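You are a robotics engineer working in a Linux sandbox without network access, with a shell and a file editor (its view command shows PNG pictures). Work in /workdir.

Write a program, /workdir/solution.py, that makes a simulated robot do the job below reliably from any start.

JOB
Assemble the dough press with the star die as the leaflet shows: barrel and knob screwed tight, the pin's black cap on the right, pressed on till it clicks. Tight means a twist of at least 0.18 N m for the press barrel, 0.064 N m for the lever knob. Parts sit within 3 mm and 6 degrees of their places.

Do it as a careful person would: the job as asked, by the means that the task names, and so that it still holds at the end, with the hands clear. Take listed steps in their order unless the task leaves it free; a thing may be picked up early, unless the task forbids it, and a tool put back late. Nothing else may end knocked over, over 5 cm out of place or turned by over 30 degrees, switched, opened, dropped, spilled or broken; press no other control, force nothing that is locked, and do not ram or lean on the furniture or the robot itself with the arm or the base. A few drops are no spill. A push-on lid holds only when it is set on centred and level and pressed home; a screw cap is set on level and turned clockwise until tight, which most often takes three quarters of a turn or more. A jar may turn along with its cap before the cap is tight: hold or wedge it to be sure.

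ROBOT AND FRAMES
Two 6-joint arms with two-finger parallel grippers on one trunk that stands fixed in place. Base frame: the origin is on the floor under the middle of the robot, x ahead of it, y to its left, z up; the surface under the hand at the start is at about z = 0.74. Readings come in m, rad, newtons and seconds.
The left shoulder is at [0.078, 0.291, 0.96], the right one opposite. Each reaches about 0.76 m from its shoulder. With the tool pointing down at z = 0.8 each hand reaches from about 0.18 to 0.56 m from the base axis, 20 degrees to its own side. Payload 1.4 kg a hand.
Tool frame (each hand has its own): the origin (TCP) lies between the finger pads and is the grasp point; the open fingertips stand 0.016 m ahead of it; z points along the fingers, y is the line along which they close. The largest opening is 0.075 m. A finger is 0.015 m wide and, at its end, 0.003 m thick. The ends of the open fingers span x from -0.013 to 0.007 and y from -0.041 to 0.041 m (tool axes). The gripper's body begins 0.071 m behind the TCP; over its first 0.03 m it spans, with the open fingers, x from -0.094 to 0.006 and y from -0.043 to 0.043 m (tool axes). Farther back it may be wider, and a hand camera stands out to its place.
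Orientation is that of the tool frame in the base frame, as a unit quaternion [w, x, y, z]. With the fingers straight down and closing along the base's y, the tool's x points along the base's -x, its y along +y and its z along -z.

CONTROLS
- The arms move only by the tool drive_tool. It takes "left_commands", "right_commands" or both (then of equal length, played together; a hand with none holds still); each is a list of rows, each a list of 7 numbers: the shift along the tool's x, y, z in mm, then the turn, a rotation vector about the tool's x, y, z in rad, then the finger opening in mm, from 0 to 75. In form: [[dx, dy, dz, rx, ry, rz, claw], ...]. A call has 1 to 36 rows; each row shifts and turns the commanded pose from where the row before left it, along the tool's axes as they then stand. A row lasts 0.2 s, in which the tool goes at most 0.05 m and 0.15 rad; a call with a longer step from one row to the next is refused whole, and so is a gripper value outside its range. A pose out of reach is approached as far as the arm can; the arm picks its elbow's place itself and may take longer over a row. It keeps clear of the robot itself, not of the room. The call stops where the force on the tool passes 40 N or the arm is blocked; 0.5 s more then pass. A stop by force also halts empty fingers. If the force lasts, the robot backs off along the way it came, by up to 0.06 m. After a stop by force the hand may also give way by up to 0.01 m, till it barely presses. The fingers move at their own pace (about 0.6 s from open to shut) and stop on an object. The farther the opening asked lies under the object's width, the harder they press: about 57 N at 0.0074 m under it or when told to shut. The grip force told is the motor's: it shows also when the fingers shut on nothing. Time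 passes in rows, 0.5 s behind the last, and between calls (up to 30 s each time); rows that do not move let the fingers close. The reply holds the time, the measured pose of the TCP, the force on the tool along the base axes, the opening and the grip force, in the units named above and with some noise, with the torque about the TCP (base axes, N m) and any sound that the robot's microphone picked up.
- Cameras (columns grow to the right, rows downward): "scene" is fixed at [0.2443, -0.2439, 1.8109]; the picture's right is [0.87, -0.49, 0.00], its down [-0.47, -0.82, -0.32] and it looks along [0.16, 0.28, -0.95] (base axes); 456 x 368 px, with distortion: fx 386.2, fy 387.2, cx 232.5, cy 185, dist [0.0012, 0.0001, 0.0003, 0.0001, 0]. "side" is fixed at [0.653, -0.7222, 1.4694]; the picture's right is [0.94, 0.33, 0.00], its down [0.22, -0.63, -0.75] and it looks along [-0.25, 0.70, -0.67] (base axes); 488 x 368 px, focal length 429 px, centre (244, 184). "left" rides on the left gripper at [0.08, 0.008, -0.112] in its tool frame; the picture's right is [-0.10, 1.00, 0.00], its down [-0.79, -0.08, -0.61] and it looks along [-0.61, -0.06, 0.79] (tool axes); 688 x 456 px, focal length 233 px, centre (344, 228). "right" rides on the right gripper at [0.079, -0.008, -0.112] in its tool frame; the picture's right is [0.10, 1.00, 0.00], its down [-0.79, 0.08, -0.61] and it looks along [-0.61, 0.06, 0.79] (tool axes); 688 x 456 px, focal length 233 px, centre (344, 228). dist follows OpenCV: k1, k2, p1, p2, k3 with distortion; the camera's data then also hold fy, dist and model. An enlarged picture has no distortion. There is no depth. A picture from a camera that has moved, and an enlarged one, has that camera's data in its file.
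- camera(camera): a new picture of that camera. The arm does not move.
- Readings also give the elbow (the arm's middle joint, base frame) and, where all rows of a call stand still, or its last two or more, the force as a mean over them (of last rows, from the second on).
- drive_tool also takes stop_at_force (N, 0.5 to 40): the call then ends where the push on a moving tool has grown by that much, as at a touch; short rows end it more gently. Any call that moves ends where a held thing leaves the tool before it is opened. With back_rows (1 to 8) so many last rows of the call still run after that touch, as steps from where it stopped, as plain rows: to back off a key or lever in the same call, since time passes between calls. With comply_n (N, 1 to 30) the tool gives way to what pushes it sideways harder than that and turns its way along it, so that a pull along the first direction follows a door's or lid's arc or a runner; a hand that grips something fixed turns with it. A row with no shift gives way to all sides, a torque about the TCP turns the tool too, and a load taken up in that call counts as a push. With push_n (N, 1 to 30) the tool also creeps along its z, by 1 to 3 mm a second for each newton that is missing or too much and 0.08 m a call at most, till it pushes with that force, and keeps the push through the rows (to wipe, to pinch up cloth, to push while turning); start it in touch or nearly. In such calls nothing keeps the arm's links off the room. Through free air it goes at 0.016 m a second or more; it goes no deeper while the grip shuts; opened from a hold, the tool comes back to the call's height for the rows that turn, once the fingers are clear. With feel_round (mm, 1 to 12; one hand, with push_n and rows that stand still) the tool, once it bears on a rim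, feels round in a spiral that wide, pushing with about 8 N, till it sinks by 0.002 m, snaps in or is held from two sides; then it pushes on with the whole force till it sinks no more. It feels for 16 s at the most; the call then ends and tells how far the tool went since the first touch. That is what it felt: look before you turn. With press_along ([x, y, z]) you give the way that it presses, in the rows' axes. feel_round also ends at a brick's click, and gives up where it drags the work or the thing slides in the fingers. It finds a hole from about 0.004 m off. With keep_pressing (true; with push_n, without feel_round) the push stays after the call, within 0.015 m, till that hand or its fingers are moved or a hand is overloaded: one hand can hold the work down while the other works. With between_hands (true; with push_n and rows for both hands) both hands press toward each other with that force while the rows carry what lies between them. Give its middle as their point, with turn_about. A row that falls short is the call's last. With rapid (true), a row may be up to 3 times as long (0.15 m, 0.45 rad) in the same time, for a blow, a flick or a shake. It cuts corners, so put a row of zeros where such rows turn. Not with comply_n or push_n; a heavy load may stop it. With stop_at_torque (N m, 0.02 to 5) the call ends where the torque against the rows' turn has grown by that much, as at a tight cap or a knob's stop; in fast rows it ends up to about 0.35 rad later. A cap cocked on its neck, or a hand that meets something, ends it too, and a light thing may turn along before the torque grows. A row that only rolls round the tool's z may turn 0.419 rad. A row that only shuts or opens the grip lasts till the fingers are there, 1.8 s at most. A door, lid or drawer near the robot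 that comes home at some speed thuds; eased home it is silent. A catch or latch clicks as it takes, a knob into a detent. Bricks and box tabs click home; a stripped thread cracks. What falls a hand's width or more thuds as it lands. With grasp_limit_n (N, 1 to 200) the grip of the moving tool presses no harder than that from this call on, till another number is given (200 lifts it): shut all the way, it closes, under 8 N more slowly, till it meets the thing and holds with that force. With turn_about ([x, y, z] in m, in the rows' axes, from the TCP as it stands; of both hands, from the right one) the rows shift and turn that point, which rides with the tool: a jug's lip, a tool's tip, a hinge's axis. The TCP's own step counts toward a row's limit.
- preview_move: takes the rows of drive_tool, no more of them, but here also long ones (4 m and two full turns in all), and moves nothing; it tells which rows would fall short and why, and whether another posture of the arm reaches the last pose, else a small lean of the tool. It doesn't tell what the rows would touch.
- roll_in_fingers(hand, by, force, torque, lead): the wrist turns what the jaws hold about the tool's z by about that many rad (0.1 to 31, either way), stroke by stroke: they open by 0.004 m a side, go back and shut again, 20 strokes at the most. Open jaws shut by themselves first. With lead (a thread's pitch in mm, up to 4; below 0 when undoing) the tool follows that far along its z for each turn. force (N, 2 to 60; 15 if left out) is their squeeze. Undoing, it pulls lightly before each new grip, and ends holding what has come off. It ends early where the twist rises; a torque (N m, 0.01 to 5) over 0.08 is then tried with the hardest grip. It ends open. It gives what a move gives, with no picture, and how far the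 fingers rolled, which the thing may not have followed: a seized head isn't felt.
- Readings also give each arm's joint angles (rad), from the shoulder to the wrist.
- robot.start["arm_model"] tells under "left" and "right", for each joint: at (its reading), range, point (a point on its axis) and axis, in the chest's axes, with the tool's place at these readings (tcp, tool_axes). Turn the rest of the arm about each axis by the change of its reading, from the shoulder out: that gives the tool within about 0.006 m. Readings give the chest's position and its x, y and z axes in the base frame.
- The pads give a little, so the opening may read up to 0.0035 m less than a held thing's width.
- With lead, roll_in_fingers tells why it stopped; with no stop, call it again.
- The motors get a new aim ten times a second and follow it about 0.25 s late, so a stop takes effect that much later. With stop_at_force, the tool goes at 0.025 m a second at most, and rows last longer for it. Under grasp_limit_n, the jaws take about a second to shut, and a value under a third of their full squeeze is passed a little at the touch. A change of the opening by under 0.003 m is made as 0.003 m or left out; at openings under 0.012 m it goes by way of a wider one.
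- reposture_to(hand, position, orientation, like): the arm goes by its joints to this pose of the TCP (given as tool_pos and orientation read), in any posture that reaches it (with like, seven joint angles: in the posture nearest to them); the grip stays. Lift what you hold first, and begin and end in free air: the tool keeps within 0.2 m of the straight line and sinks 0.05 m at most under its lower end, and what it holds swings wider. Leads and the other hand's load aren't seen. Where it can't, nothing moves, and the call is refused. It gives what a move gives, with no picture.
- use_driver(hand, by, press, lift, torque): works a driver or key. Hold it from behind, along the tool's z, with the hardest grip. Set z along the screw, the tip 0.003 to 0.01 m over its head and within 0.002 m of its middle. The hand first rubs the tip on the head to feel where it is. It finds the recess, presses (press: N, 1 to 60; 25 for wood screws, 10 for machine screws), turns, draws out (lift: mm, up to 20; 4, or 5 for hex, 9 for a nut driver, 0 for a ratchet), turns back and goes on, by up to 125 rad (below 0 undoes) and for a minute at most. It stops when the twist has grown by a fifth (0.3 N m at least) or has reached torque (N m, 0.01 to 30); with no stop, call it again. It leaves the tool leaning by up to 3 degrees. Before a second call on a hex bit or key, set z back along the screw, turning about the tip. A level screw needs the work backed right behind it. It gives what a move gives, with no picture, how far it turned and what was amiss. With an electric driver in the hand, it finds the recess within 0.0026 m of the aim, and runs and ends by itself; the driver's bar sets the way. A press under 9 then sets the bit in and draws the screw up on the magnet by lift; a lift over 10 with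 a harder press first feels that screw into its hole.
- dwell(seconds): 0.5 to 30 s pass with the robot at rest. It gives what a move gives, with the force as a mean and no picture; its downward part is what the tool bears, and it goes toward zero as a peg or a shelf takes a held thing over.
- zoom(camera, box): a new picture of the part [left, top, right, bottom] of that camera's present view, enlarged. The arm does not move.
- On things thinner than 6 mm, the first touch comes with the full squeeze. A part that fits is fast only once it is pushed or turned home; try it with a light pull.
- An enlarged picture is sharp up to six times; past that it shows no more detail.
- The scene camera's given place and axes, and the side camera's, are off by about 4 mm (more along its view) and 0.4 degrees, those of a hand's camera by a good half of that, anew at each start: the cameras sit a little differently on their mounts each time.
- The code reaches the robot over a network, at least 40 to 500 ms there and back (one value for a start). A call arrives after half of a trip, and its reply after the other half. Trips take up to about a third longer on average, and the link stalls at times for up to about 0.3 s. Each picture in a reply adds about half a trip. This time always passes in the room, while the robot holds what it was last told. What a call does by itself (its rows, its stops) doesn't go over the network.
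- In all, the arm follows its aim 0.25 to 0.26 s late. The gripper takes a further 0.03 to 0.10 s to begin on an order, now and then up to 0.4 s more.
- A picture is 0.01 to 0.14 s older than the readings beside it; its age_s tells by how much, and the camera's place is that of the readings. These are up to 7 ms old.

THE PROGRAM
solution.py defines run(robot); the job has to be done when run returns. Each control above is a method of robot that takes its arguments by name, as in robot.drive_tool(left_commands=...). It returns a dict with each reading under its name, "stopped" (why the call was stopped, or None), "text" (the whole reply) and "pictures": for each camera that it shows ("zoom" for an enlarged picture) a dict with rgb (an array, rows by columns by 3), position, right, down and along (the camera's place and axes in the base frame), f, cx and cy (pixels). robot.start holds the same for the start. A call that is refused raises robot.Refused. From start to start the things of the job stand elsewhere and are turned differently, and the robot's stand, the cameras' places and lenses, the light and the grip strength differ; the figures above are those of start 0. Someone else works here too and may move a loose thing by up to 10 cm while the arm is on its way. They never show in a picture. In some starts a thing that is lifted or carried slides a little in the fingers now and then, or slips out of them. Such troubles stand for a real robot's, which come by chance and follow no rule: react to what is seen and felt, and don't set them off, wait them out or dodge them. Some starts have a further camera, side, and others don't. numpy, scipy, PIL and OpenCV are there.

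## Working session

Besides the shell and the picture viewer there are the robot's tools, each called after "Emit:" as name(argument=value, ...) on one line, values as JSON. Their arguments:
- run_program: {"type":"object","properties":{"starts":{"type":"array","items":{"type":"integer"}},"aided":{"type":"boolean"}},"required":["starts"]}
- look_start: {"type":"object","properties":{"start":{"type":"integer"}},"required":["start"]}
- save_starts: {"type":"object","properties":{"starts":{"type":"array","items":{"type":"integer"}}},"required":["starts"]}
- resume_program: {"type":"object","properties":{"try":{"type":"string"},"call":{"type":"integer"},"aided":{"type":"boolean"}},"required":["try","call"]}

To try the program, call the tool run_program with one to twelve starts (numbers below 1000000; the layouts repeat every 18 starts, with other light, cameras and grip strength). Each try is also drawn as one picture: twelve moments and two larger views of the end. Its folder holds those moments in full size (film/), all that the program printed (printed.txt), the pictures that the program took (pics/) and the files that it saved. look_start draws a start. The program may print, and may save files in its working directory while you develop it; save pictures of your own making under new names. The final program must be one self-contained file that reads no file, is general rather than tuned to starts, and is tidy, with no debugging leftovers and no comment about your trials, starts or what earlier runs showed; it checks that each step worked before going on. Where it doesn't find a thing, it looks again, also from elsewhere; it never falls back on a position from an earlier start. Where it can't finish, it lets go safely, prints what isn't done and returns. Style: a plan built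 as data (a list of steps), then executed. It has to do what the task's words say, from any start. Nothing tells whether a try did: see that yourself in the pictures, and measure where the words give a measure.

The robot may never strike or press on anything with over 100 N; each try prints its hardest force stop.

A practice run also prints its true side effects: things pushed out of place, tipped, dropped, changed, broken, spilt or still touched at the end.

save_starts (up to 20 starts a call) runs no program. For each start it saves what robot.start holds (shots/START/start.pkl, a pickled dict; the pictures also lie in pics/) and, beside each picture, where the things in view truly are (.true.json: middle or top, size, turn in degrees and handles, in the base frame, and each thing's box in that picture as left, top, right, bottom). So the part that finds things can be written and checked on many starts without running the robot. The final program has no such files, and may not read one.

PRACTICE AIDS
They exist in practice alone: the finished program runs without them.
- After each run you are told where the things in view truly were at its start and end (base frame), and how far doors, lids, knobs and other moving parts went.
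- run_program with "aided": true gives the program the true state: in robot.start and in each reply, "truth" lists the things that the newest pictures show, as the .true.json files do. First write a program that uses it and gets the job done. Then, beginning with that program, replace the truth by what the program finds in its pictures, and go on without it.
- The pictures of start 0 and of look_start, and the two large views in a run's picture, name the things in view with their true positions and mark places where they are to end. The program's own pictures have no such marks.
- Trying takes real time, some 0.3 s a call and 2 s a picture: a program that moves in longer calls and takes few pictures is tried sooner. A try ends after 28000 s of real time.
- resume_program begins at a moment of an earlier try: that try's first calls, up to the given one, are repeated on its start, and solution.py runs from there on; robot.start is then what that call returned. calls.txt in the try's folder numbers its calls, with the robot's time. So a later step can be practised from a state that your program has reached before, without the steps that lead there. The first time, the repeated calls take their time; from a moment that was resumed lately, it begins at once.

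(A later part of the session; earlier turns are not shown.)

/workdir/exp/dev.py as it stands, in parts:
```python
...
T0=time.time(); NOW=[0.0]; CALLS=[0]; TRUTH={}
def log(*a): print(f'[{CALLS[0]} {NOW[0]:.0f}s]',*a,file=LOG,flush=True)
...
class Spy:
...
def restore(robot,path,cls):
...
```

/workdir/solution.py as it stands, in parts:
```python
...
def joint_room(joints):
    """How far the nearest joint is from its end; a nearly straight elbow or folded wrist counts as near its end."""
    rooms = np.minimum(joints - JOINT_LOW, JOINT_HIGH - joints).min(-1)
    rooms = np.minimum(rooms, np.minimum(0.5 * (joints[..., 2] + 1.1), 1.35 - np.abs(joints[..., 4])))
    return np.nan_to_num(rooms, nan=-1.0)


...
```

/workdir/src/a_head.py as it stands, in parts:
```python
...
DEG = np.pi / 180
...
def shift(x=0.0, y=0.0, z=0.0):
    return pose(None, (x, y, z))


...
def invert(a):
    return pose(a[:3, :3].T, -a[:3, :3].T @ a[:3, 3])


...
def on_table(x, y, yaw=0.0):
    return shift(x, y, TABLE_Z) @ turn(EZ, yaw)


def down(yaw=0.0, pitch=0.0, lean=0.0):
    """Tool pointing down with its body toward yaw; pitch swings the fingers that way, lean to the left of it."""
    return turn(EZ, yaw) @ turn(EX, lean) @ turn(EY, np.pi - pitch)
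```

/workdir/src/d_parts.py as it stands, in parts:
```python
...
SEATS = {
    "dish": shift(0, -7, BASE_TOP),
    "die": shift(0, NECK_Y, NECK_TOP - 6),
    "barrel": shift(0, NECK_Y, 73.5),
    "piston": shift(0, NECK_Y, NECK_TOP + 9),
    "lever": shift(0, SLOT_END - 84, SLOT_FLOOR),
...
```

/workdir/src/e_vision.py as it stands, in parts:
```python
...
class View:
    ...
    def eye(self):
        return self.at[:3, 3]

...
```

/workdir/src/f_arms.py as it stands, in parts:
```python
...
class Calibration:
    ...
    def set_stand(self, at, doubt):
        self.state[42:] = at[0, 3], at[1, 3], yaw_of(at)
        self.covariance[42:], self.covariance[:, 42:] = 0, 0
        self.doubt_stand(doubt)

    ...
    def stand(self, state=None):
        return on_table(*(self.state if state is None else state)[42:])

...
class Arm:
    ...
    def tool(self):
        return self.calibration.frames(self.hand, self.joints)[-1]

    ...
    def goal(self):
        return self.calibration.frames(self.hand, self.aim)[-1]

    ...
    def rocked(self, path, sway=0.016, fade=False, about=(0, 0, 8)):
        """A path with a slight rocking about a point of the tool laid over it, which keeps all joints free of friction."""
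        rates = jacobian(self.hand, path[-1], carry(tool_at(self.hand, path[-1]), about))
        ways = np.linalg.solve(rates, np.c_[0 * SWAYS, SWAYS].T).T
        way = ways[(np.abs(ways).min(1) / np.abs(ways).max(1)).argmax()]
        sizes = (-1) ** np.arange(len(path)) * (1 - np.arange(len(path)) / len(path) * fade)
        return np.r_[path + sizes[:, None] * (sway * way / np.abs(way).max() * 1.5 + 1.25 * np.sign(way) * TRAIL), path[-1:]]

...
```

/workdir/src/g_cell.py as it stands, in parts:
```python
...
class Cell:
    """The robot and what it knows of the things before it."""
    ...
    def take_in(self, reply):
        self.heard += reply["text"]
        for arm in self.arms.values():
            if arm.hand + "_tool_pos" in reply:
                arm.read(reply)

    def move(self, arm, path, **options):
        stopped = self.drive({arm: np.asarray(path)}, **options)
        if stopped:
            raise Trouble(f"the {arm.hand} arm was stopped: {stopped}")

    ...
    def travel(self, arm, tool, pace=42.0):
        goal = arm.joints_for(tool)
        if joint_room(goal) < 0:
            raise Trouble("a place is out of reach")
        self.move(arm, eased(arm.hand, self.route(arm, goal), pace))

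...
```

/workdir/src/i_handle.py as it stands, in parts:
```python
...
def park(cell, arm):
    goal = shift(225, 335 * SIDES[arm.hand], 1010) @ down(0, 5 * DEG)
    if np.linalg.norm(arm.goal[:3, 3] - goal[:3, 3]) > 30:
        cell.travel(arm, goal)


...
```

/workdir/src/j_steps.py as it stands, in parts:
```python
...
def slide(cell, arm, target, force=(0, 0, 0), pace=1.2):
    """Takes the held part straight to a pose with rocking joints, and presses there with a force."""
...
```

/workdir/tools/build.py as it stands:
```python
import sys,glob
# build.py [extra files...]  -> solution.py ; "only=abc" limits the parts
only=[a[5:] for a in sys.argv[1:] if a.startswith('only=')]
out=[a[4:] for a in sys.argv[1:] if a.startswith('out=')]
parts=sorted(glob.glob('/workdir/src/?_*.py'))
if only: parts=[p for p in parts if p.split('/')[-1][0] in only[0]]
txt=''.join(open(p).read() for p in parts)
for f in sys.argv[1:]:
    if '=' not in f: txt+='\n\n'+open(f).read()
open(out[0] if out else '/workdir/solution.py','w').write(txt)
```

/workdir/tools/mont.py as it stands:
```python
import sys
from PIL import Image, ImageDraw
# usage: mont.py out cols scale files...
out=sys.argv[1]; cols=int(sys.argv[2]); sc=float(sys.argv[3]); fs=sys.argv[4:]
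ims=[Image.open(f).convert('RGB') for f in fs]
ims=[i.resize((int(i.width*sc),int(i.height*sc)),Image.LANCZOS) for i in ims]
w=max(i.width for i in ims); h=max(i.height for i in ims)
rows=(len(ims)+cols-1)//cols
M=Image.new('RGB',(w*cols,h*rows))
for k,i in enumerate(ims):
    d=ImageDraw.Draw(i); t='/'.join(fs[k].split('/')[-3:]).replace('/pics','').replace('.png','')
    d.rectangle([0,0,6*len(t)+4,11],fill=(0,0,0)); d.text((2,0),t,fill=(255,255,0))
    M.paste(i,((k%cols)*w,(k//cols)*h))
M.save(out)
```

```bash
cd /workdir; cat runs/013_start7/log.txt | grep -v "fit 0"; python3 tools/mont.py view/a.png 3 1 runs/013_start7/fits/s*_side.jpg
```

```text
[91 160s] aligned [ 0.43  1.41 25.29] axis [-0.13 -0.2 ] aim [ 0.3   0.99 24.75] q-aim [-0.  0. -2.  2. -1. -0.] F [ 1.2  1.5 -0.4] T [-0.01 -0.01  0.04] gap 48.4
[91 160s] CHECKPOINT aligned call 91
[92 162s] to 21 [ 0.33  0.77 22.52] axis [ 0.14 -0.26] aim [ 0. -0. 21.] q-aim [-1. -5.  5. -5.  0. -2.] F [-0.2 -0.3 -1. ] T [-0.01  0.03  0.05] gap 48.4
[95 162s]   seen [-0.53  0.19 22.7 ] axis [ 0.13 -0.26] aim [-0.86 -0.59 21.18] q-aim [-1. -5.  5. -5.  0. -2.] F [-0.2 -0.3 -1. ] T [-0.01  0.03  0.05] gap 48.4
[96 164s] to 18 [-1.91  1.85 22.67] axis [ 0.67 -0.2 ] aim [ 0.  0. 18.] q-aim [-2. -3. -8.  1.  6.  3.] F [1.3 1.7 0. ] T [-0.02  0.04 -0.02] gap 48.4
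[99 164s]   seen [-2.69  0.87 22.64] axis [ 0.66 -0.25] aim [-0.78 -0.98 17.97] q-aim [-2. -3. -8.  1.  6.  3.] F [1.3 1.7 0. ] T [-0.02  0.04 -0.02] gap 48.4
[100 167s] to 15 [-1.21  1.83 19.6 ] axis [ 0.64 -0.27] aim [-0.  0. 15.] q-aim [-2. -6. -3. -2.  4.  4.] F [-0.7  0.2  0. ] T [-0.01  0.02 -0.01] gap 48.4
[103 167s]   seen [-2.12  1.18 19.99] axis [ 0.61 -0.26] aim [-0.9  -0.65 15.39] q-aim [-2. -6. -3. -2.  4.  4.] F [-0.7  0.2  0. ] T [-0.01  0.02 -0.01] gap 48.4
[104 170s] to 12 [-1.29 -0.12 16.27] axis [ 0.39 -0.29] aim [ 0.  0. 12.] q-aim [ 1. -9.  3. -2.  2.  0.] F [ 0.8 -1.2 -1. ] T [-0.01  0.    0.  ] gap 48.4
[107 170s]   seen [-0.97  0.22 16.2 ] axis [ 0.22 -0.07] aim [ 0.33  0.32 11.93] q-aim [ 1. -9.  3. -2.  2.  0.] F [ 0.8 -1.2 -1. ] T [-0.01  0.    0.  ] gap 48.4
[108 172s] to 9 [-0.3   1.4  13.37] axis [ 0.55 -0.1 ] aim [ 0. -0.  9.] q-aim [-3. -7. -2.  1.  5.  4.] F [-1.  -0.7 -0.9] T [ 0.04 -0.06 -0.04] gap 48.4
[111 172s]   seen [-1.94  0.51 13.8 ] axis [ 0.4  -0.04] aim [-1.62 -0.89  9.43] q-aim [-3. -7. -2.  1.  5.  4.] F [-1.  -0.7 -0.9] T [ 0.04 -0.06 -0.04] gap 48.4
[112 175s] to 6 [-0.18  0.42  9.62] axis [ 0.47 -0.04] aim [-0. -0.  6.] q-aim [-3. -8.  2.  0.  5.  3.] F [-0.5 -0.2 -0.6] T [-0.05  0.05  0.01] gap 48.4
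[115 175s]   seen [-0.85  0.5   9.64] axis [ 0.49 -0.15] aim [-0.66  0.08  6.02] q-aim [-3. -8.  2.  0.  5.  3.] F [-0.5 -0.2 -0.6] T [-0.05  0.05  0.01] gap 48.4
[115 175s] real 269.37504410743713
```

View /workdir/view/a.png

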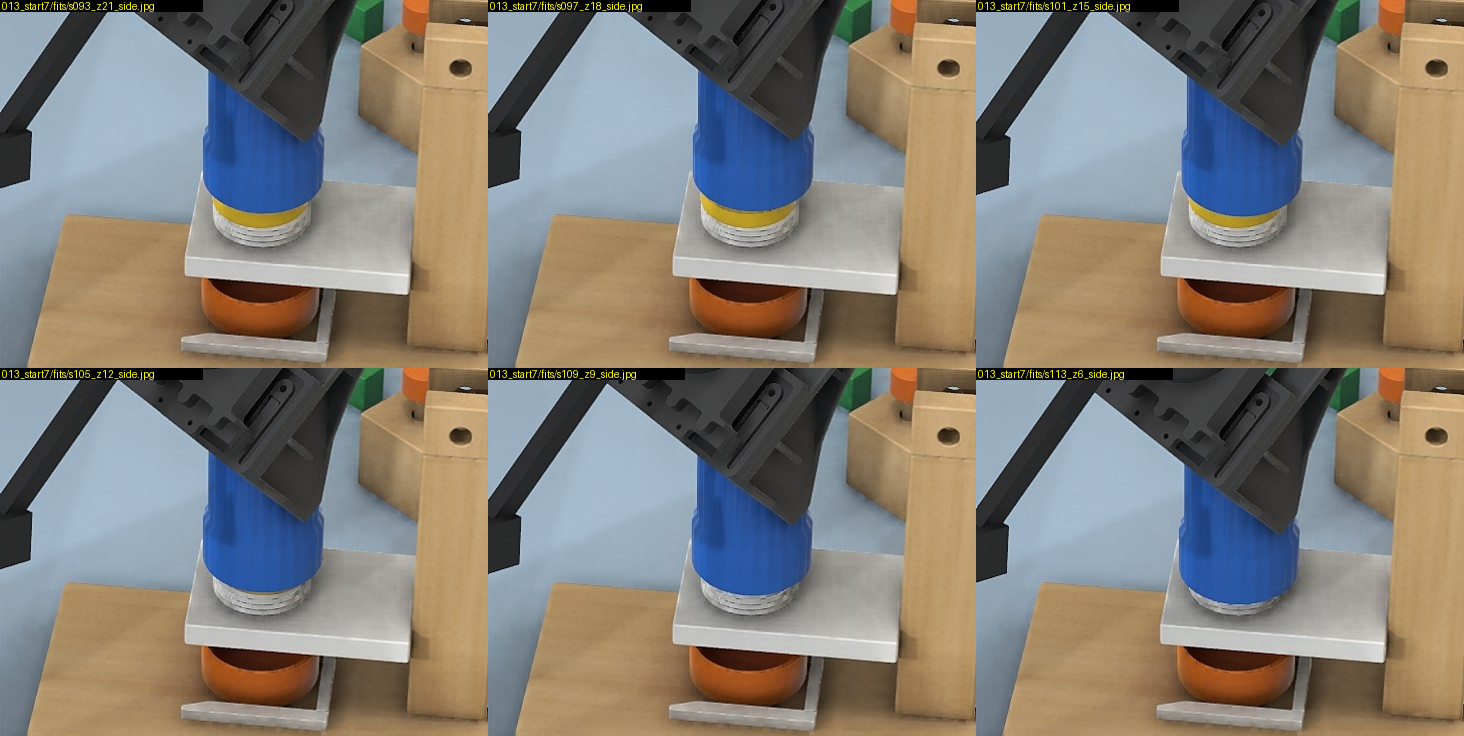

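```bash
cd /workdir; cat > exp/e8.py <<'EOF'
def w2(arm,seat,tag):
    d=invert(seat)@arm.tool@arm.load.at; g=invert(seat)@arm.goal@arm.load.at
    log(tag,d[:3,3],'axis',d[:2,2]/DEG,'aim',g[:3,3],'q-aim',(1000*(arm.joints-arm.aim)).round(0),'F',arm.force,'T',arm.torque,'gap',round(arm.gap,1))
def run(robot):
    robot=Spy(robot); cell=restore(robot,'/workdir/runs/013_start7/cp_aligned.pkl',Cell)
    arm=cell.arms['right']; seat=cell.stand@SEATS['barrel']; log(arm.joints,joint_room(arm.joints))
    def fade(about=(0,0,8)):
        cell.move(arm,arm.rocked(np.tile(arm.aim,(8,1)),fade=True,about=about)); w2(arm,seat,'fade')
    for z in (45,42,39,36,33,30):
        slide(cell,arm,seat@shift(z=z)); w2(arm,seat,f'to {z}')
    fade()
    for z in (27,24,21,18,15,12,9,6,3,0,-3,10,30):
        slide(cell,arm,seat@shift(z=z)); w2(arm,seat,f'to {z}')
        if z==18: log(robot.last['text'])
    fade(); fade()
    log('real',time.time()-T0)
EOF
python3 tools/build.py exp/dev.py exp/calib.py exp/e8.py
```

```text
(no output)
```

Emit:
resume_program(try="013_start7", call=91)

```text
start 7: the program ran to its end; ended at 209 s after 22 calls; force stops 0; side effects: press barrel is still touched; picture: runs/014_start7/film.png
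truly, at the start (base frame, m): press stand middle [0.496, 0.088, 0.837], turned -88.0 degrees; catch dish middle [0.326, 0.316, 0.751], turned -92.0 degrees; star die middle [0.31, -0.022, 0.747], turned 122.0 degrees; press piston middle [0.44, -0.127, 0.777], turned 175.0 degrees; press lever middle [0.445, 0.376, 0.756], turned 55.0 degrees; pivot pin middle [0.544, 0.265, 0.78], turned 51.0 degrees; press barrel middle [0.528, -0.046, 0.775], turned 87.0 degrees; pin cap middle [0.443, -0.027, 0.749], turned -164.0 degrees; lever knob middle [0.382, -0.013, 0.757], turned 116.0 degrees; salt dough tub middle [0.358, -0.33, 0.771], turned -78.0 degrees; brown carton left bottom flap middle [0.323, -0.515, 0.748], turned to 0.0 degrees (shut 90.0, open 0.0); brown carton front bottom flap middle [0.319, -0.545, 0.742], turned to 0.0 degrees (shut 90.0, open 0.0); brown carton left wall middle [0.403, -0.515, 0.748], turned to 2.0 degrees (shut 90.0, open 0.0); play colour box middle [0.483, -0.325, 0.765], turned -97.0 degrees; brown carton left top flap middle [0.483, -0.515, 0.748], turned to 0.0 degrees (shut 90.0, open 0.0); pin block middle [0.544, 0.265, 0.762], turned -129.0 degrees
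truly, at the end (base frame, m): press stand middle [0.49, 0.084, 0.837], turned -88.0 degrees; catch dish middle [0.483, 0.085, 0.771], turned -114.0 degrees; star die middle [0.483, 0.084, 0.826], turned 173.0 degrees; press piston middle [0.44, -0.127, 0.777], turned 175.0 degrees; press lever middle [0.445, 0.376, 0.756], turned 55.0 degrees; pivot pin middle [0.544, 0.265, 0.78], turned 51.0 degrees; press barrel middle [0.486, 0.089, 0.877], turned 106.0 degrees; pin cap middle [0.443, -0.027, 0.749], turned -164.0 degrees; lever knob middle [0.382, -0.013, 0.757], turned 116.0 degrees; pin block middle [0.544, 0.265, 0.762], turned -129.0 degrees; door lever middle [0.089, 0.572, 1.021], turned to -0.0 degrees (shut 0.0, open 40.0); dough press leaflet middle [0.759, 0.044, 0.873], turned -83.0 degrees; noodle die middle [0.328, -0.1, 0.747], turned 90.0 degrees; play colour box middle [0.483, -0.325, 0.765], turned -97.0 degrees
truly, parts that move: brown carton left bottom flap turns from 90 (shut) to 0 (open) degrees: 0 at the start, 0 to 0 on the way, 0 at the end; brown carton front bottom flap turns from 90 (shut) to 0 (open) degrees: 0 at the start, 0 to 0 on the way, 0 at the end; brown carton left wall turns from 90 (shut) to 0 (open) degrees: 2 at the start, 2 to 2 on the way, 2 at the end; brown carton left top flap turns from 90 (shut) to 0 (open) degrees: 0 at the start, 0 to 0 on the way, 0 at the end; door lever turns from 0 (shut) to 40 (open) degrees: -0 at the start, -0 to -0 on the way, -0 at the end
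```

```bash
cd /workdir; cat runs/014_start7/log.txt | grep -v "fit 0"; tail -5 runs/013_start7/calls.txt
```

```text
[91 160s] [ 0.74  0.74 -0.31  0.38  0.06 -0.08] 0.39369733054306444
[92 165s] to 45 [-0.13 -2.44 41.72] axis [-0.05  0.56] aim [ 0. -0. 45.] q-aim [1. 3. 4. 1. 5. 3.] F [-0.8 -0.6 -1.4] T [0.   0.05 0.02] gap 48.4
[93 166s] to 42 [ 0.72 -0.39 41.19] axis [0.25 0.45] aim [ 0. -0. 42.] q-aim [-4.  0.  1.  1.  7.  5.] F [-2.9 -1.9 -1. ] T [ 0.   -0.03 -0.02] gap 48.4
[94 168s] to 39 [-1.33  2.7  41.15] axis [ 0.74 -0.28] aim [-0. -0. 39.] q-aim [ -4.  -2.   1. -11.   8.   1.] F [-0.3 -1.  -0.2] T [ 0.   -0.03 -0.03] gap 48.4
[95 170s] to 36 [-1.73  0.26 37.83] axis [ 0.42 -0.2 ] aim [ 0. -0. 36.] q-aim [ 1. -3.  2. -6.  3.  2.] F [-1.2 -1.8 -0.1] T [ 0.   -0.01  0.  ] gap 48.4
[96 172s] to 33 [-0.8   1.53 35.23] axis [ 0.73 -0.15] aim [ 0. -0. 33.] q-aim [ -4.  -5.   5. -10.   7.   4.] F [-1.8 -1.6 -1.2] T [ 0.02 -0.02  0.01] gap 48.4
[97 174s] to 30 [-1.97  0.12 34.25] axis [ 0.77 -0.06] aim [ 0. -0. 30.] q-aim [-1. -7.  1. -3.  9.  4.] F [-0.2 -0.2 -1. ] T [-0.02 -0.01  0.01] gap 48.4
[98 176s] fade [-1.2  -0.44 31.6 ] axis [ 0.49 -0.06] aim [ 0. -0. 30.] q-aim [-0. -6.  7. -8.  6.  2.] F [-0.1 -0.5 -0.1] T [-0.01 -0.04  0.  ] gap 48.4
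[99 178s] to 27 [-2.41  0.32 30.85] axis [ 0.56 -0.15] aim [ 0. -0. 27.] q-aim [ 1. -4. -4. -0.  4.  4.] F [-0.8 -0.6 -0.4] T [ 0.04 -0.02  0.04] gap 48.4
[100 180s] to 24 [-2.05 -1.07 25.73] axis [0.51 0.14] aim [ 0. -0. 24.] q-aim [ 2. -4.  2. -2.  2. 10.] F [-1.1  0.7 -0.4] T [0.   0.   0.04] gap 48.4
[101 182s] to 21 [-0.84 -2.3  21.81] axis [0.27 0.27] aim [ 0. -0. 21.] q-aim [ 2. -5.  6. -0.  3.  6.] F [-0.1 -0.2 -0.4] T [ 0.01 -0.01  0.03] gap 48.4
[102 184s] to 18 [-2.37 -0.88 22.33] axis [0.64 0.03] aim [-0. -0. 18.] q-aim [ 1. -7. -1.  1.  5.  8.] F [ 1.4  1.8 -0.1] T [-0.03  0.05  0.  ] gap 48.4
[102 184s] time_s: 183.5
left_tool_pos: [0.2266, 0.3318, 1.0093]
left_orientation: [0.039, -0.008, 0.999, -0.016]
left_force: [0.8, 0.1, -0.3]
left_torque: [0.03, -0.01, 0.04]
left_finger_gap: 0.0546
left_grasp_force: 0.0
left_joint angles: [-0.19, -0.279, 0.0, 1.937, 1.415, 1.525, -0.173]
left_elbow: [0.0079, 0.2901, 1.2142]
right_tool_pos: [0.4792, 0.1008, 0.9016]
right_orientation: [0.346, -0.378, 0.844, 0.158]
right_force: [1.4, 1.8, -0.1]
right_torque: [-0.03, 0.05, 0.0]
right_finger_gap: 0.0484
right_grasp_force: 26.3
right_joint angles: [0.747, 0.73, 0.0, 1.295, 0.339, 1.499, -0.066]
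right_elbow: [0.2041, -0.167, 1.1571]
right joints allow a turn about the tool's z of: [2.094, -1.92]
chest position: [0.0001, -0.0001, 0.96]
chest axes: [[1.0, 0.0, 0.0], [0.0, 1.0, 0.0], [0.0, 0.0, 1.0]]
[103 185s] to 15 [-0.84 -0.46 19.27] axis [ 0.51 -0.02] aim [-0. -0. 15.] q-aim [-1. -9.  2.  1.  5.  4.] F [-0.6 -0.9 -1.4] T [ 0.02  0.   -0.01] gap 48.4
[104 187s] to 12 [-1.05 -0.32 15.77] axis [ 0.44 -0.16] aim [-0. -0. 12.] q-aim [ 1. -9.  4. -2.  2.  4.] F [-1.2 -0.3 -0.6] T [ 0.03 -0.02 -0.01] gap 48.4
[105 189s] to 9 [-2.1   0.75 13.62] axis [ 0.54 -0.4 ] aim [-0. -0.  9.] q-aim [ 1. -8.  1. -4.  0.  4.] F [ 0.6  0.5 -0.8] T [0.   0.02 0.  ] gap 48.4
[106 191s] to 6 [-1.8   2.14 10.4 ] axis [ 0.63 -0.32] aim [ 0. -0.  6.] q-aim [-1. -4. -4. -3. -0.  8.] F [ 0.4  1.5 -0.3] T [ 0.01  0.01 -0.01] gap 48.4
[107 192s] to 3 [-1.68 -0.1   7.67] axis [ 0.63 -0.01] aim [-0. -0.  3.] q-aim [-1. -8. -1.  2.  7.  4.] F [-1.  -1.3  0.7] T [ 0.16 -0.06  0.02] gap 48.4
[108 194s] to 0 [-1.94  0.03  7.47] axis [ 0.78 -0.31] aim [ 0. -0.  0.] q-aim [  0. -16.   4.  -1.   4.   6.] F [-1.1 -1.2  1. ] T [-0.02  0.06 -0.02] gap 48.4
[109 196s] to -3 [-1.75  0.27  7.37] axis [ 0.71 -0.34] aim [ 0. -0. -3.] q-aim [  1. -19.  -3.   9.   1.   7.] F [-0.2 -1.4  1.7] T [ 0.08 -0.07  0.01] gap 48.4
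[110 200s] to 10 [-1.12 -0.4   8.29] axis [0.38 0.09] aim [ 0. -0. 10.] q-aim [  0.   1.   8. -12.   2.   7.] F [ 1.3  0.7 -2. ] T [ 0.09 -0.02  0.02] gap 48.4
[111 204s] to 30 [ 0.6  -2.85 25.25] axis [-0.09  0.57] aim [ 0. -0. 30.] q-aim [ 1.  2. 12. -6.  1.  7.] F [ 0.   0.6 -1.3] T [ 0.01  0.   -0.01] gap 48.4
[112 206s] fade [ 1.09 -3.96 26.19] axis [-0.04  0.66] aim [ 0. -0. 30.] q-aim [ 1. -3. 17. -4.  5.  5.] F [-0.5 -0.5 -1.4] T [ 0.05 -0.01  0.  ] gap 48.4
[113 209s] fade [-0.2  -1.09 29.25] axis [0.29 0.14] aim [ 0. -0. 30.] q-aim [-1. -4. 11. -8.  5.  2.] F [ 0.2 -0.3 -0.4] T [0.   0.01 0.01] gap 48.4
[113 209s] real 163.72106409072876
111 172.7 s zoom
112 174.6 s drive_tool
113 174.7 s zoom
114 174.9 s zoom
115 175.2 s zoom
```

```bash
cd /workdir; cat > exp/e7.py <<'EOF'
def run(robot):
    robot=Spy(robot); cell=Cell(robot); cell.calibration.set_stand(on_table(900,0),1)
    rng=np.random.default_rng(1)
    for hand,T in (('right',shift(480,60,960)@down(30*DEG,40*DEG)),('left',shift(330,230,900)@down(0,5*DEG))):
        arm=cell.arms[hand]; cell.travel(arm,T); log(hand,arm.joints,'travel q-aim',(1000*(arm.joints-arm.aim)).round(1))
        cell.take_in(robot.dwell(seconds=3)); log('after 3 s',(1000*(arm.joints-arm.aim)).round(1))
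        for k in range(16):
            size=(0.004,0.012,0.002,0.03)[k%4]
            sign=rng.choice([-1,1],6); q0=arm.joints; t=q0+sign*size
            cell.move(arm,np.linspace(arm.aim,t+sign*0.012,3)[1:])
            log(f'size {size*1000:3.0f}','sign',sign,'trail',(1000*sign*(arm.aim-arm.joints)).round(1),'moved',(1000*sign*(arm.joints-q0)).round(1),'F',arm.force)
        q0=arm.joints; cell.move(arm,[arm.joints]); log('relax moved',(1000*(arm.joints-q0)).round(1),'F',arm.force)
        park(cell,arm)
EOF
python3 tools/build.py exp/dev.py exp/e7.py
```

```text
(no output)
```

Emit:
run_program(starts=[7,5], aided=true)

```text
start 7: the program ran to its end; ended at 51 s after 40 calls; force stops 0; side effects: none; picture: runs/015_start7/film.png
truly, at the start (base frame, m): press stand middle [0.496, 0.088, 0.837], turned -88.0 degrees; catch dish middle [0.326, 0.316, 0.751], turned -92.0 degrees; star die middle [0.31, -0.022, 0.747], turned 122.0 degrees; press piston middle [0.44, -0.127, 0.777], turned 175.0 degrees; press lever middle [0.445, 0.376, 0.756], turned 55.0 degrees; pivot pin middle [0.544, 0.265, 0.78], turned 51.0 degrees; press barrel middle [0.528, -0.046, 0.775], turned 87.0 degrees; pin cap middle [0.443, -0.027, 0.749], turned -164.0 degrees; lever knob middle [0.382, -0.013, 0.757], turned 116.0 degrees; salt dough tub middle [0.358, -0.33, 0.771], turned -78.0 degrees; brown carton left bottom flap middle [0.323, -0.515, 0.748], turned to 0.0 degrees (shut 90.0, open 0.0); brown carton front bottom flap middle [0.319, -0.545, 0.742], turned to 0.0 degrees (shut 90.0, open 0.0); brown carton left wall middle [0.403, -0.515, 0.748], turned to 2.0 degrees (shut 90.0, open 0.0); play colour box middle [0.483, -0.325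, 0.765], turned -97.0 degrees; brown carton left top flap middle [0.483, -0.515, 0.748], turned to 0.0 degrees (shut 90.0, open 0.0); pin block middle [0.544, 0.265, 0.762], turned -129.0 degrees
truly, at the end (base frame, m): press stand middle [0.496, 0.088, 0.837], turned -88.0 degrees; catch dish middle [0.326, 0.316, 0.751], turned -92.0 degrees; star die middle [0.31, -0.022, 0.747], turned 122.0 degrees; press piston middle [0.44, -0.127, 0.777], turned 175.0 degrees; press lever middle [0.445, 0.376, 0.756], turned 55.0 degrees; pivot pin middle [0.544, 0.265, 0.78], turned 51.0 degrees; press barrel middle [0.528, -0.046, 0.775], turned 87.0 degrees; pin cap middle [0.443, -0.027, 0.749], turned -164.0 degrees; lever knob middle [0.382, -0.013, 0.757], turned 116.0 degrees; door lever middle [0.089, 0.572, 1.021], turned to -0.0 degrees (shut 0.0, open 40.0); salt dough tub middle [0.358, -0.33, 0.771], turned -78.0 degrees; brown carton left bottom flap middle [0.323, -0.515, 0.748], turned to 0.0 degrees (shut 90.0, open 0.0); brown carton front bottom flap middle [0.319, -0.545, 0.742], turned to 0.0 degrees (shut 90.0, open 0.0); play colour box middle [0.483, -0.325, 0.765], turned -97.0 degrees; brown carton left wall middle [0.403, -0.515, 0.748], turned to 2.0 degrees (shut 90.0, open 0.0); noodle die middle [0.328, -0.1, 0.747], turned 90.0 degrees
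truly, parts that move: brown carton left bottom flap turns from 90 (shut) to 0 (open) degrees: 0 at the start, 0 to 0 on the way, 0 at the end; brown carton front bottom flap turns from 90 (shut) to 0 (open) degrees: 0 at the start, 0 to 0 on the way, 0 at the end; brown carton left wall turns from 90 (shut) to 0 (open) degrees: 2 at the start, 2 to 2 on the way, 2 at the end; brown carton left top flap turns from 90 (shut) to 0 (open) degrees: 0 at the start, 0 to 0 on the way, 0 at the end; door lever turns from 0 (shut) to 40 (open) degrees: -0 at the start, -0 to -0 on the way, -0 at the end

start 5: the program ran to its end; ended at 57 s after 40 calls; force stops 0; side effects: none; picture: runs/015_start5/film.png
truly, at the start (base frame, m): press stand middle [0.507, 0.091, 0.837], turned -93.0 degrees; catch dish middle [0.288, 0.168, 0.751], turned 102.0 degrees; star die middle [0.462, -0.161, 0.747], turned 91.0 degrees; press piston middle [0.406, 0.219, 0.777], turned 180.0 degrees; press lever middle [0.346, 0.335, 0.756], turned 97.0 degrees; pivot pin middle [0.515, 0.203, 0.78], turned 117.0 degrees; press barrel middle [0.588, -0.067, 0.766], turned 137.0 degrees; pin cap middle [0.397, -0.178, 0.749], turned -41.0 degrees; lever knob middle [0.466, -0.088, 0.757], turned 25.0 degrees; salt dough tub middle [0.358, -0.38, 0.771], turned -78.0 degrees; brown carton left bottom flap middle [0.323, -0.565, 0.748], turned to 0.0 degrees (shut 90.0, open 0.0); brown carton front bottom flap middle [0.319, -0.595, 0.742], turned to 0.0 degrees (shut 90.0, open 0.0); brown carton left wall middle [0.403, -0.565, 0.748], turned to 2.0 degrees (shut 90.0, open 0.0); brown carton middle [0.403, -0.595, 0.742], turned -90.0 degrees; play colour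 box middle [0.483, -0.375, 0.765], turned -97.0 degrees; pin block middle [0.515, 0.203, 0.762], turned -63.0 degrees
truly, at the end (base frame, m): press stand middle [0.507, 0.091, 0.837], turned -93.0 degrees; catch dish middle [0.288, 0.168, 0.751], turned 102.0 degrees; star die middle [0.462, -0.161, 0.747], turned 91.0 degrees; press piston middle [0.406, 0.219, 0.777], turned 180.0 degrees; press lever middle [0.346, 0.335, 0.756], turned 97.0 degrees; pivot pin middle [0.515, 0.203, 0.78], turned 117.0 degrees; press barrel middle [0.588, -0.067, 0.766], turned 137.0 degrees; pin cap middle [0.397, -0.178, 0.749], turned -41.0 degrees; lever knob middle [0.466, -0.088, 0.757], turned 25.0 degrees; door lever middle [0.088, 0.522, 1.021], turned to -0.0 degrees (shut 0.0, open 40.0); salt dough tub middle [0.358, -0.38, 0.771], turned -78.0 degrees; noodle die middle [0.328, -0.15, 0.747], turned 90.0 degrees; play colour box middle [0.483, -0.375, 0.765], turned -97.0 degrees; brown carton left bottom flap middle [0.323, -0.565, 0.748], turned to 0.0 degrees (shut 90.0, open 0.0); brown carton front bottom flap middle [0.319, -0.595, 0.742], turned to 0.0 degrees (shut 90.0, open 0.0); brown carton left wall middle [0.403, -0.565, 0.748], turned to 2.0 degrees (shut 90.0, open 0.0)
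truly, parts that move: brown carton left bottom flap turns from 90 (shut) to 0 (open) degrees: 0 at the start, 0 to 0 on the way, 0 at the end; brown carton front bottom flap turns from 90 (shut) to 0 (open) degrees: 0 at the start, 0 to 0 on the way, 0 at the end; brown carton left wall turns from 90 (shut) to 0 (open) degrees: 2 at the start, 2 to 2 on the way, 2 at the end; door lever turns from 0 (shut) to 40 (open) degrees: -0 at the start, -0 to -0 on the way, -0 at the end
```

```bash
cd /workdir; cat runs/015_start*/log.txt
```

```text
[1 4s] right [ 0.73  0.65 -0.42  0.67 -0.13  0.15] travel q-aim [ -7.5 -15.8  18.   10.2   4.6  -9.9]
[2 8s] after 3 s [ -6.5 -14.8  15.   12.3   4.7 -11. ]
[3 9s] size   4 sign [-1  1  1  1 -1 -1] trail [-3.7 13.6 -4.1  6.   8.3 -1.1] moved [19.7  2.4 20.1 10.   7.7 17.1] F [-1.1 -1.5 -0.5]
[4 10s] size  12 sign [ 1  1 -1 -1  1 -1] trail [13.  20.4 21.8  6.9  1.6  0.8] moved [11.   3.6  2.2 17.1 22.4 23.2] F [-1.1 -2.3 -0.8]
[5 11s] size   2 sign [-1  1 -1 -1  1  1] trail [-1.9 13.5 15.3  3.5  2.3  9.5] moved [15.9  0.5 -1.3 10.5 11.7  4.5] F [ 0.   0.7 -0.3]
[6 12s] size  30 sign [-1 -1  1  1  1  1] trail [-2.3 12.6  2.5  5.   3.1  9.9] moved [44.3 29.4 39.5 37.  38.9 32.1] F [2.5 2.  1.7]
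[7 13s] size   4 sign [ 1 -1 -1  1 -1 -1] trail [10.4 12.9 18.7  3.8  1.4  1.1] moved [ 5.6  3.1 -2.7 12.2 14.6 14.9] F [ 0.  -0.2 -1.1]
[8 14s] size  12 sign [-1 -1  1 -1 -1 -1] trail [-3.4  9.9  1.2 10.3  7.6 -0.7] moved [27.4 14.1 22.8 13.7 16.4 24.7] F [2.2 2.5 1.5]
[9 16s] size   2 sign [ 1 -1  1 -1 -1  1] trail [ 8.5  6.4 -8.2 -0.6  7.2 12.7] moved [ 5.5  7.6 22.2 14.6  6.8  1.3] F [2.3 2.7 1.6]
[10 17s] size  30 sign [-1 -1 -1 -1 -1  1] trail [-3.5 11.4 19.5  9.8  9.  14.1] moved [45.5 30.6 22.5 32.2 33.  27.9] F [-0.9 -0.6 -0.6]
[11 18s] size   4 sign [ 1  1 -1  1 -1  1] trail [ 9.8 13.8 10.3  1.3  1.9  8.9] moved [ 6.2  2.2  5.7 14.7 14.1  7.1] F [ 0.3 -1.   0.2]
[12 19s] size  12 sign [ 1 -1  1 -1 -1  1] trail [10.  10.9  5.2 11.   7.3  8.8] moved [14.  13.1 18.8 13.  16.7 15.2] F [2.1 1.  0.9]
[13 20s] size   2 sign [-1  1 -1 -1 -1  1] trail [-4.5  8.7  7.2  7.6  6.5  8.3] moved [18.5  5.3  6.8  6.4  7.5  5.7] F [-1.  -0.4 -1.2]
[14 21s] size  30 sign [-1  1 -1  1  1  1] trail [-1.8 11.9  7.1 -0.8  6.   8.6] moved [43.8 30.1 34.9 42.8 36.  33.4] F [-2.9 -1.2 -0.7]
[15 23s] size   4 sign [-1 -1  1  1  1 -1] trail [-1.6  9.6 -3.4 13.1  9.   0.9] moved [17.6  6.4 19.4  2.9  7.  15.1] F [2.3 1.5 1.4]
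[16 24s] size  12 sign [-1 -1 -1  1  1  1] trail [-0.5 12.8 15.8  2.6  8.7  8.8] moved [24.5 11.2  8.2 21.4 15.3 15.2] F [-0.2  0.8 -0.8]
[17 25s] size   2 sign [-1  1  1 -1 -1  1] trail [-1.7 12.3 -4.2 -2.2  5.7  8.7] moved [15.7  1.7 18.2 16.2  8.3  5.3] F [-1.6 -0.4 -0.7]
[18 26s] size  30 sign [1 1 1 1 1 1] trail [10.8 20.7 -9.8 10.1  7.4  8.6] moved [31.2 21.3 51.8 31.9 34.6 33.4] F [-1.4 -0.6  0. ]
[19 27s] relax moved [-4.3 -1.4  4.6  1.5  0.  -4.1] F [ 2.4  2.  -0.2]
[21 32s] left [-0.24  0.17  0.39  0.94  0.01 -0.24] travel q-aim [ -9.6  13.3 -10.2   5.1  -5.1 -13.8]
[22 36s] after 3 s [ -8.1  12.3  -9.8   5.7  -5.1 -14.4]
[23 37s] size   4 sign [-1 -1  1  1 -1  1] trail [3.3 8.7 6.4 8.5 5.6 9.1] moved [12.7  7.3  9.6  7.5 10.4  6.9] F [1.  0.3 0.3]
[24 38s] size  12 sign [ 1  1  1 -1  1  1] trail [ 3.8  5.3  9.5  6.5 10.5  1.5] moved [20.2 18.7 14.5 17.5 13.5 22.5] F [-1.2 -0.5  0.7]
[25 39s] size   2 sign [-1 -1 -1 -1 -1  1] trail [ 4.5 11.6 13.4  0.6  5.4  5.7] moved [ 9.5  2.4  0.6 13.4  8.6  8.3] F [ 1.   0.3 -0.9]
[26 40s] size  30 sign [ 1  1  1  1 -1 -1] trail [ 5.4 12.6  4.6  8.   6.9  6.7] moved [36.6 29.4 37.4 34.  35.1 35.3] F [ 0.7 -0.6  1.7]
[27 41s] size   4 sign [ 1 -1  1 -1  1  1] trail [ 6.2 12.9  8.8  6.1  6.2  6.4] moved [9.8 3.1 7.2 9.9 9.8 9.6] F [ 1.4 -0.9  0.3]
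[28 42s] size  12 sign [-1  1 -1  1  1 -1] trail [ 6.4 10.  14.1  9.2 12.5  8.3] moved [17.6 14.   9.9 14.8 11.5 15.7] F [-0.9  1.8 -0.1]
[29 44s] size   2 sign [-1 -1  1  1  1  1] trail [ 2.6 12.7 10.3  4.8  8.7  9.5] moved [11.4  1.3  3.7  9.2  5.3  4.5] F [ 1.4 -0.4  0.1]
[30 45s] size  30 sign [ 1  1  1 -1 -1 -1] trail [7.6 8.5 7.  4.9 9.6 1.7] moved [34.4 33.5 35.  37.1 32.4 40.3] F [ 0.4 -0.6  0.9]
[31 46s] size   4 sign [-1  1  1 -1  1  1] trail [4.4 5.  8.  1.3 6.8 6. ] moved [11.6 11.   8.  14.7  9.2 10. ] F [1.2 0.5 0.9]
[32 47s] size  12 sign [ 1 -1 -1  1 -1  1] trail [ 6.1 16.5  8.2  4.6  6.3  3.4] moved [17.9  7.5 15.8 19.4 17.7 20.6] F [ 0.   0.1 -0.9]
[33 48s] size   2 sign [ 1  1 -1  1 -1  1] trail [ 7.5 10.8 10.8  8.3 11.3  9.3] moved [6.5 3.2 3.2 5.7 2.7 4.7] F [-1.4 -0.4  0.1]
[34 49s] size  30 sign [-1 -1  1  1  1 -1] trail [6.4 9.4 6.2 6.4 8.  6.9] moved [35.6 32.6 35.8 35.6 34.  35.1] F [ 1.4 -0.8 -0.6]
[35 50s] size   4 sign [ 1  1 -1 -1  1  1] trail [7.2 4.5 7.1 8.6 9.5 7.6] moved [ 8.8 11.5  8.9  7.4  6.5  8.4] F [-1.9  0.4  0.3]
[36 52s] size  12 sign [-1 -1 -1 -1  1 -1] trail [ 0.3  9.2 12.3  0.2  5.2  3.7] moved [23.7 14.8 11.7 23.8 18.8 20.3] F [ 0.7 -0.5 -0.5]
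[37 53s] size   2 sign [-1  1  1 -1  1 -1] trail [ 3.9 12.   6.3  2.2  8.   3.7] moved [10.1  2.   7.7 11.8  6.  10.3] F [-0.4  0.7  0.7]
[38 54s] size  30 sign [ 1 -1  1 -1  1 -1] trail [3.9 6.6 5.5 1.1 6.1 3.7] moved [38.1 35.4 36.5 40.9 35.9 38.3] F [ 1.2 -0.4 -0.4]
[39 55s] relax moved [-2.   1.3  2.4 -0.3 -3.  -0.1] F [-0.5 -0.6 -0.3]
[1 4s] right [ 0.73  0.65 -0.44  0.68 -0.13  0.16] travel q-aim [-5.2 -9.6  5.2 16.9  7.7 -1.9]
[2 7s] after 3 s [-4.7 -7.8  1.4 14.1  7.6 -2.3]
[3 8s] size   4 sign [-1  1  1  1 -1 -1] trail [ 5.8 13.4  8.4  7.  10.2  4.8] moved [10.2  2.6  7.6  9.   5.8 11.2] F [-0.1  0.2  0.1]
[4 9s] size  12 sign [ 1  1 -1 -1  1 -1] trail [ 5.4 15.1 20.9 -0.1  6.   8.3] moved [18.6  8.9  3.1 24.1 18.  15.7] F [-2.6 -2.2 -0.7]
[5 10s] size   2 sign [-1  1 -1 -1  1  1] trail [ 6.1  8.   6.  11.7  3.2  9.6] moved [ 7.9  6.   8.   2.3 10.8  4.4] F [-0.1 -0.4  0.7]
[6 11s] size  30 sign [-1 -1  1  1  1  1] trail [ 4.9 21.6  7.4  5.9  7.1  9.4] moved [37.1 20.4 34.6 36.1 34.9 32.6] F [2.1 1.9 0.2]
[7 12s] size   4 sign [ 1 -1 -1  1 -1 -1] trail [ 7.2 17.6  9.3  3.8  6.2  5.1] moved [ 8.8 -1.6  6.7 12.2  9.8 10.9] F [-1.3 -1.4 -1.6]
[8 13s] size  12 sign [-1 -1  1 -1 -1 -1] trail [ 8.2 17.7  7.4  4.2  5.6  7.2] moved [15.8  6.3 16.6 19.8 18.4 16.8] F [1.1 0.8 0.7]
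[9 14s] size   2 sign [ 1 -1  1 -1 -1  1] trail [ 6.3 13.5  5.8  3.   1.8  4.4] moved [ 7.7  0.5  8.2 11.  12.2  9.6] F [3.2 1.4 1.5]
[10 15s] size  30 sign [-1 -1 -1 -1 -1  1] trail [ 4.7 17.1 21.5  3.9  7.6 11. ] moved [37.3 24.9 20.5 38.1 34.4 31. ] F [-1.4 -1.4 -1.6]
[11 16s] size   4 sign [ 1  1 -1  1 -1  1] trail [ 9.6 15.  13.8 12.7  7.9  5.8] moved [ 6.4  1.   2.2  3.3  8.1 10.2] F [-1.8 -1.6 -1. ]
[12 17s] size  12 sign [ 1 -1  1 -1 -1  1] trail [ 4.4 21.4  3.4  1.5  4.9  8.3] moved [19.6  2.6 20.6 22.5 19.1 15.7] F [2.1 1.5 0.7]
[13 18s] size   2 sign [-1  1 -1 -1 -1  1] trail [ 5.6 13.4 15.9  1.7  9.3  6.3] moved [ 8.4  0.6 -1.9 12.3  4.7  7.7] F [-3.  -2.1 -0.8]
[14 19s] size  30 sign [-1  1 -1  1  1  1] trail [ 6.4 18.2 17.1 17.3  9.   6.4] moved [35.6 23.8 24.9 24.7 33.  35.6] F [0.  0.7 0.2]
[15 20s] size   4 sign [-1 -1  1  1  1 -1] trail [ 5.9 16.1 10.2  1.5  9.2  4.8] moved [10.1 -0.1  5.8 14.5  6.8 11.2] F [1.1 1.8 0.8]
[16 21s] size  12 sign [-1 -1 -1  1  1  1] trail [ 6.3 19.4 11.3  9.   8.1  8.2] moved [17.7  4.6 12.7 15.  15.9 15.8] F [-0.9  0.1 -0.6]
[17 22s] size   2 sign [-1  1  1 -1 -1  1] trail [ 3.1 10.8 15.   5.3  7.6  6.6] moved [10.9  3.2 -1.   8.7  6.4  7.4] F [1.7 1.2 1.8]
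[18 23s] size  30 sign [1 1 1 1 1 1] trail [ 3.3  3.5 23.2 -2.1 12.3  2.8] moved [38.7 38.5 18.8 44.1 29.7 39.2] F [0.1 0.2 0.5]
[19 24s] relax moved [-1.8 -3.2  4.3  0.5  1.9 -1.2] F [ 0.9 -0.2 -0.7]
[21 29s] left [-0.23  0.15  0.38  0.95  0.01 -0.22] travel q-aim [  3.1  -5.1 -15.6  14.2  -7.1   4.8]
[22 32s] after 3 s [  1.5  -2.7 -15.3  13.9  -5.4   3.3]
[23 33s] size   4 sign [-1 -1  1  1 -1  1] trail [ 4.9 12.5  8.8  3.   8.1  5.5] moved [11.1  3.5  7.2 13.   7.9 10.5] F [ 1.2  0.9 -1.5]
[24 34s] size  12 sign [ 1  1  1 -1  1  1] trail [ 4.6 10.2  6.4  4.7  5.7  0. ] moved [19.4 13.8 17.6 19.3 18.3 24. ] F [-0.1 -0.2 -0.1]
[25 35s] size   2 sign [-1 -1 -1 -1 -1  1] trail [ 1.7  9.9 10.8  7.7  7.  10.4] moved [12.3  4.1  3.2  6.3  7.   3.6] F [0.5 0.3 0.5]
[26 36s] size  30 sign [ 1  1  1  1 -1 -1] trail [ 6.3  7.8 12.8  0.3  7.3  7.3] moved [35.7 34.2 29.2 41.7 34.7 34.7] F [-1.2  0.   1. ]
[27 37s] size   4 sign [ 1 -1  1 -1  1  1] trail [ 6.3 13.8 10.8 11.2  5.2 10.4] moved [ 9.7  2.2  5.2  4.8 10.8  5.6] F [ 1.3 -0.6 -1.2]
[28 38s] size  12 sign [-1  1 -1  1  1 -1] trail [ 1.5  6.1  4.7 -1.   1.3  3. ] moved [22.5 17.9 19.3 25.  22.7 21. ] F [-0.8  0.4 -1.9]
[29 39s] size   2 sign [-1 -1  1  1  1  1] trail [ 4.2  9.3  3.8 11.3  5.7  8.1] moved [ 9.8  4.7 10.2  2.7  8.3  5.9] F [ 0.5 -0.5 -1.3]
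[30 40s] size  30 sign [ 1  1  1 -1 -1 -1] trail [ 4.1  2.7 10.1 12.2  8.   7. ] moved [37.9 39.3 31.9 29.8 34.  35. ] F [-0.5 -0.6  0.2]
[31 41s] size   4 sign [-1  1  1 -1  1  1] trail [5.8 8.1 9.7 6.9 2.8 6.9] moved [10.2  7.9  6.3  9.1 13.2  9.1] F [-0.2  0.3  0.4]
[32 42s] size  12 sign [ 1 -1 -1  1 -1  1] trail [ 6.8 16.7 11.9  7.9 10.4  2.1] moved [17.2  7.3 12.1 16.1 13.6 21.9] F [-1.2  0.5 -1.4]
[33 43s] size   2 sign [ 1  1 -1  1 -1  1] trail [ 2.7 12.3 11.9  9.1  6.2  2.3] moved [11.3  1.7  2.1  4.9  7.8 11.7] F [-1.6  0.2 -0.4]
[34 44s] size  30 sign [-1 -1  1  1  1 -1] trail [ 4.4  9.6  4.7 11.3  5.1  6. ] moved [37.6 32.4 37.3 30.7 36.9 36. ] F [ 1.3  0.3 -0.8]
[35 45s] size   4 sign [ 1  1 -1 -1  1  1] trail [ 4.6  4.2  7.2 10.3  7.9  9.1] moved [11.4 11.8  8.8  5.7  8.1  6.9] F [-0.8 -0.6  0.7]
[36 46s] size  12 sign [-1 -1 -1 -1  1 -1] trail [ 4.2 12.8  9.6  5.9  5.7  4. ] moved [19.8 11.2 14.4 18.1 18.3 20. ] F [-0.1  0.4 -1. ]
[37 47s] size   2 sign [-1  1  1 -1  1 -1] trail [ 5.2 10.8  9.2  8.3  7.   6.8] moved [8.8 3.2 4.8 5.7 7.  7.2] F [ 0.7 -0.9  0.6]
[38 48s] size  30 sign [ 1 -1  1 -1  1 -1] trail [ 3.5 14.9 10.3  6.4  9.3  5.9] moved [38.5 27.1 31.7 35.6 32.7 36.1] F [ 1.9 -1.1  0.2]
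[39 49s] relax moved [-0.7 -0.1 -0.2  2.4 -0.5 -0.8] F [ 0.8 -0.4  0.2]
```

```bash
cd /workdir; cat > exp/e7.py <<'EOF'
def run(robot):
    robot=Spy(robot); cell=Cell(robot); cell.calibration.set_stand(on_table(900,0),1)
    rng=np.random.default_rng(1)
    hand,T='right',shift(480,60,960)@down(30*DEG,40*DEG)
    arm=cell.arms[hand]; cell.travel(arm,T); q0=arm.aim.copy()
    def rep(tag):
        j=np.array(robot.last['right_joint angles'])[[0,1,3,4,5,6]]
        log(tag,'aim-q',(1000*(arm.aim-arm.joints)).round(1),'tool-goal',arm.tool[:3,3]-arm.goal[:3,3],'read',(1000*j).round(1),'mine',(1000*arm.joints).round(1))
    for k in range(4): cell.take_in(robot.dwell(seconds=0.5)); rep('dwell')
    s=np.array([1,1,-1,1,1,-1])
    for n in (2,8):
        for k in range(8):
            cell.move(arm,np.linspace(arm.aim,q0+(-1)**k*s*0.02,n+1)[1:]); rep(f'AB n={n}')
    cell.move(arm,np.linspace(arm.aim,q0,5)[1:])
    for k in range(12):
        cell.move(arm,np.linspace(arm.aim,q0+s*0.004*(k+1),3)[1:]); rep(f'creep')
    q0=arm.aim-s*0.01
    for j in (3,4):
      for k in range(8):
        cell.move(arm,np.linspace(arm.aim,q0+np.eye(6)[j]*0.005*(k+1)*(-s[j]),3)[1:]); rep(f'joint {j}')
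    log({k:v for k,v in robot.last.items() if k.startswith('right')})
EOF
python3 tools/build.py exp/dev.py exp/e7.py
```

```text
(no output)
```

Emit:
run_program(starts=[4])

```text
start 4: the program ran to its end; ended at 63 s after 50 calls; force stops 0; side effects: none; picture: runs/016_start4/film.png
truly, at the start (base frame, m): 
truly, at the end (base frame, m):
```

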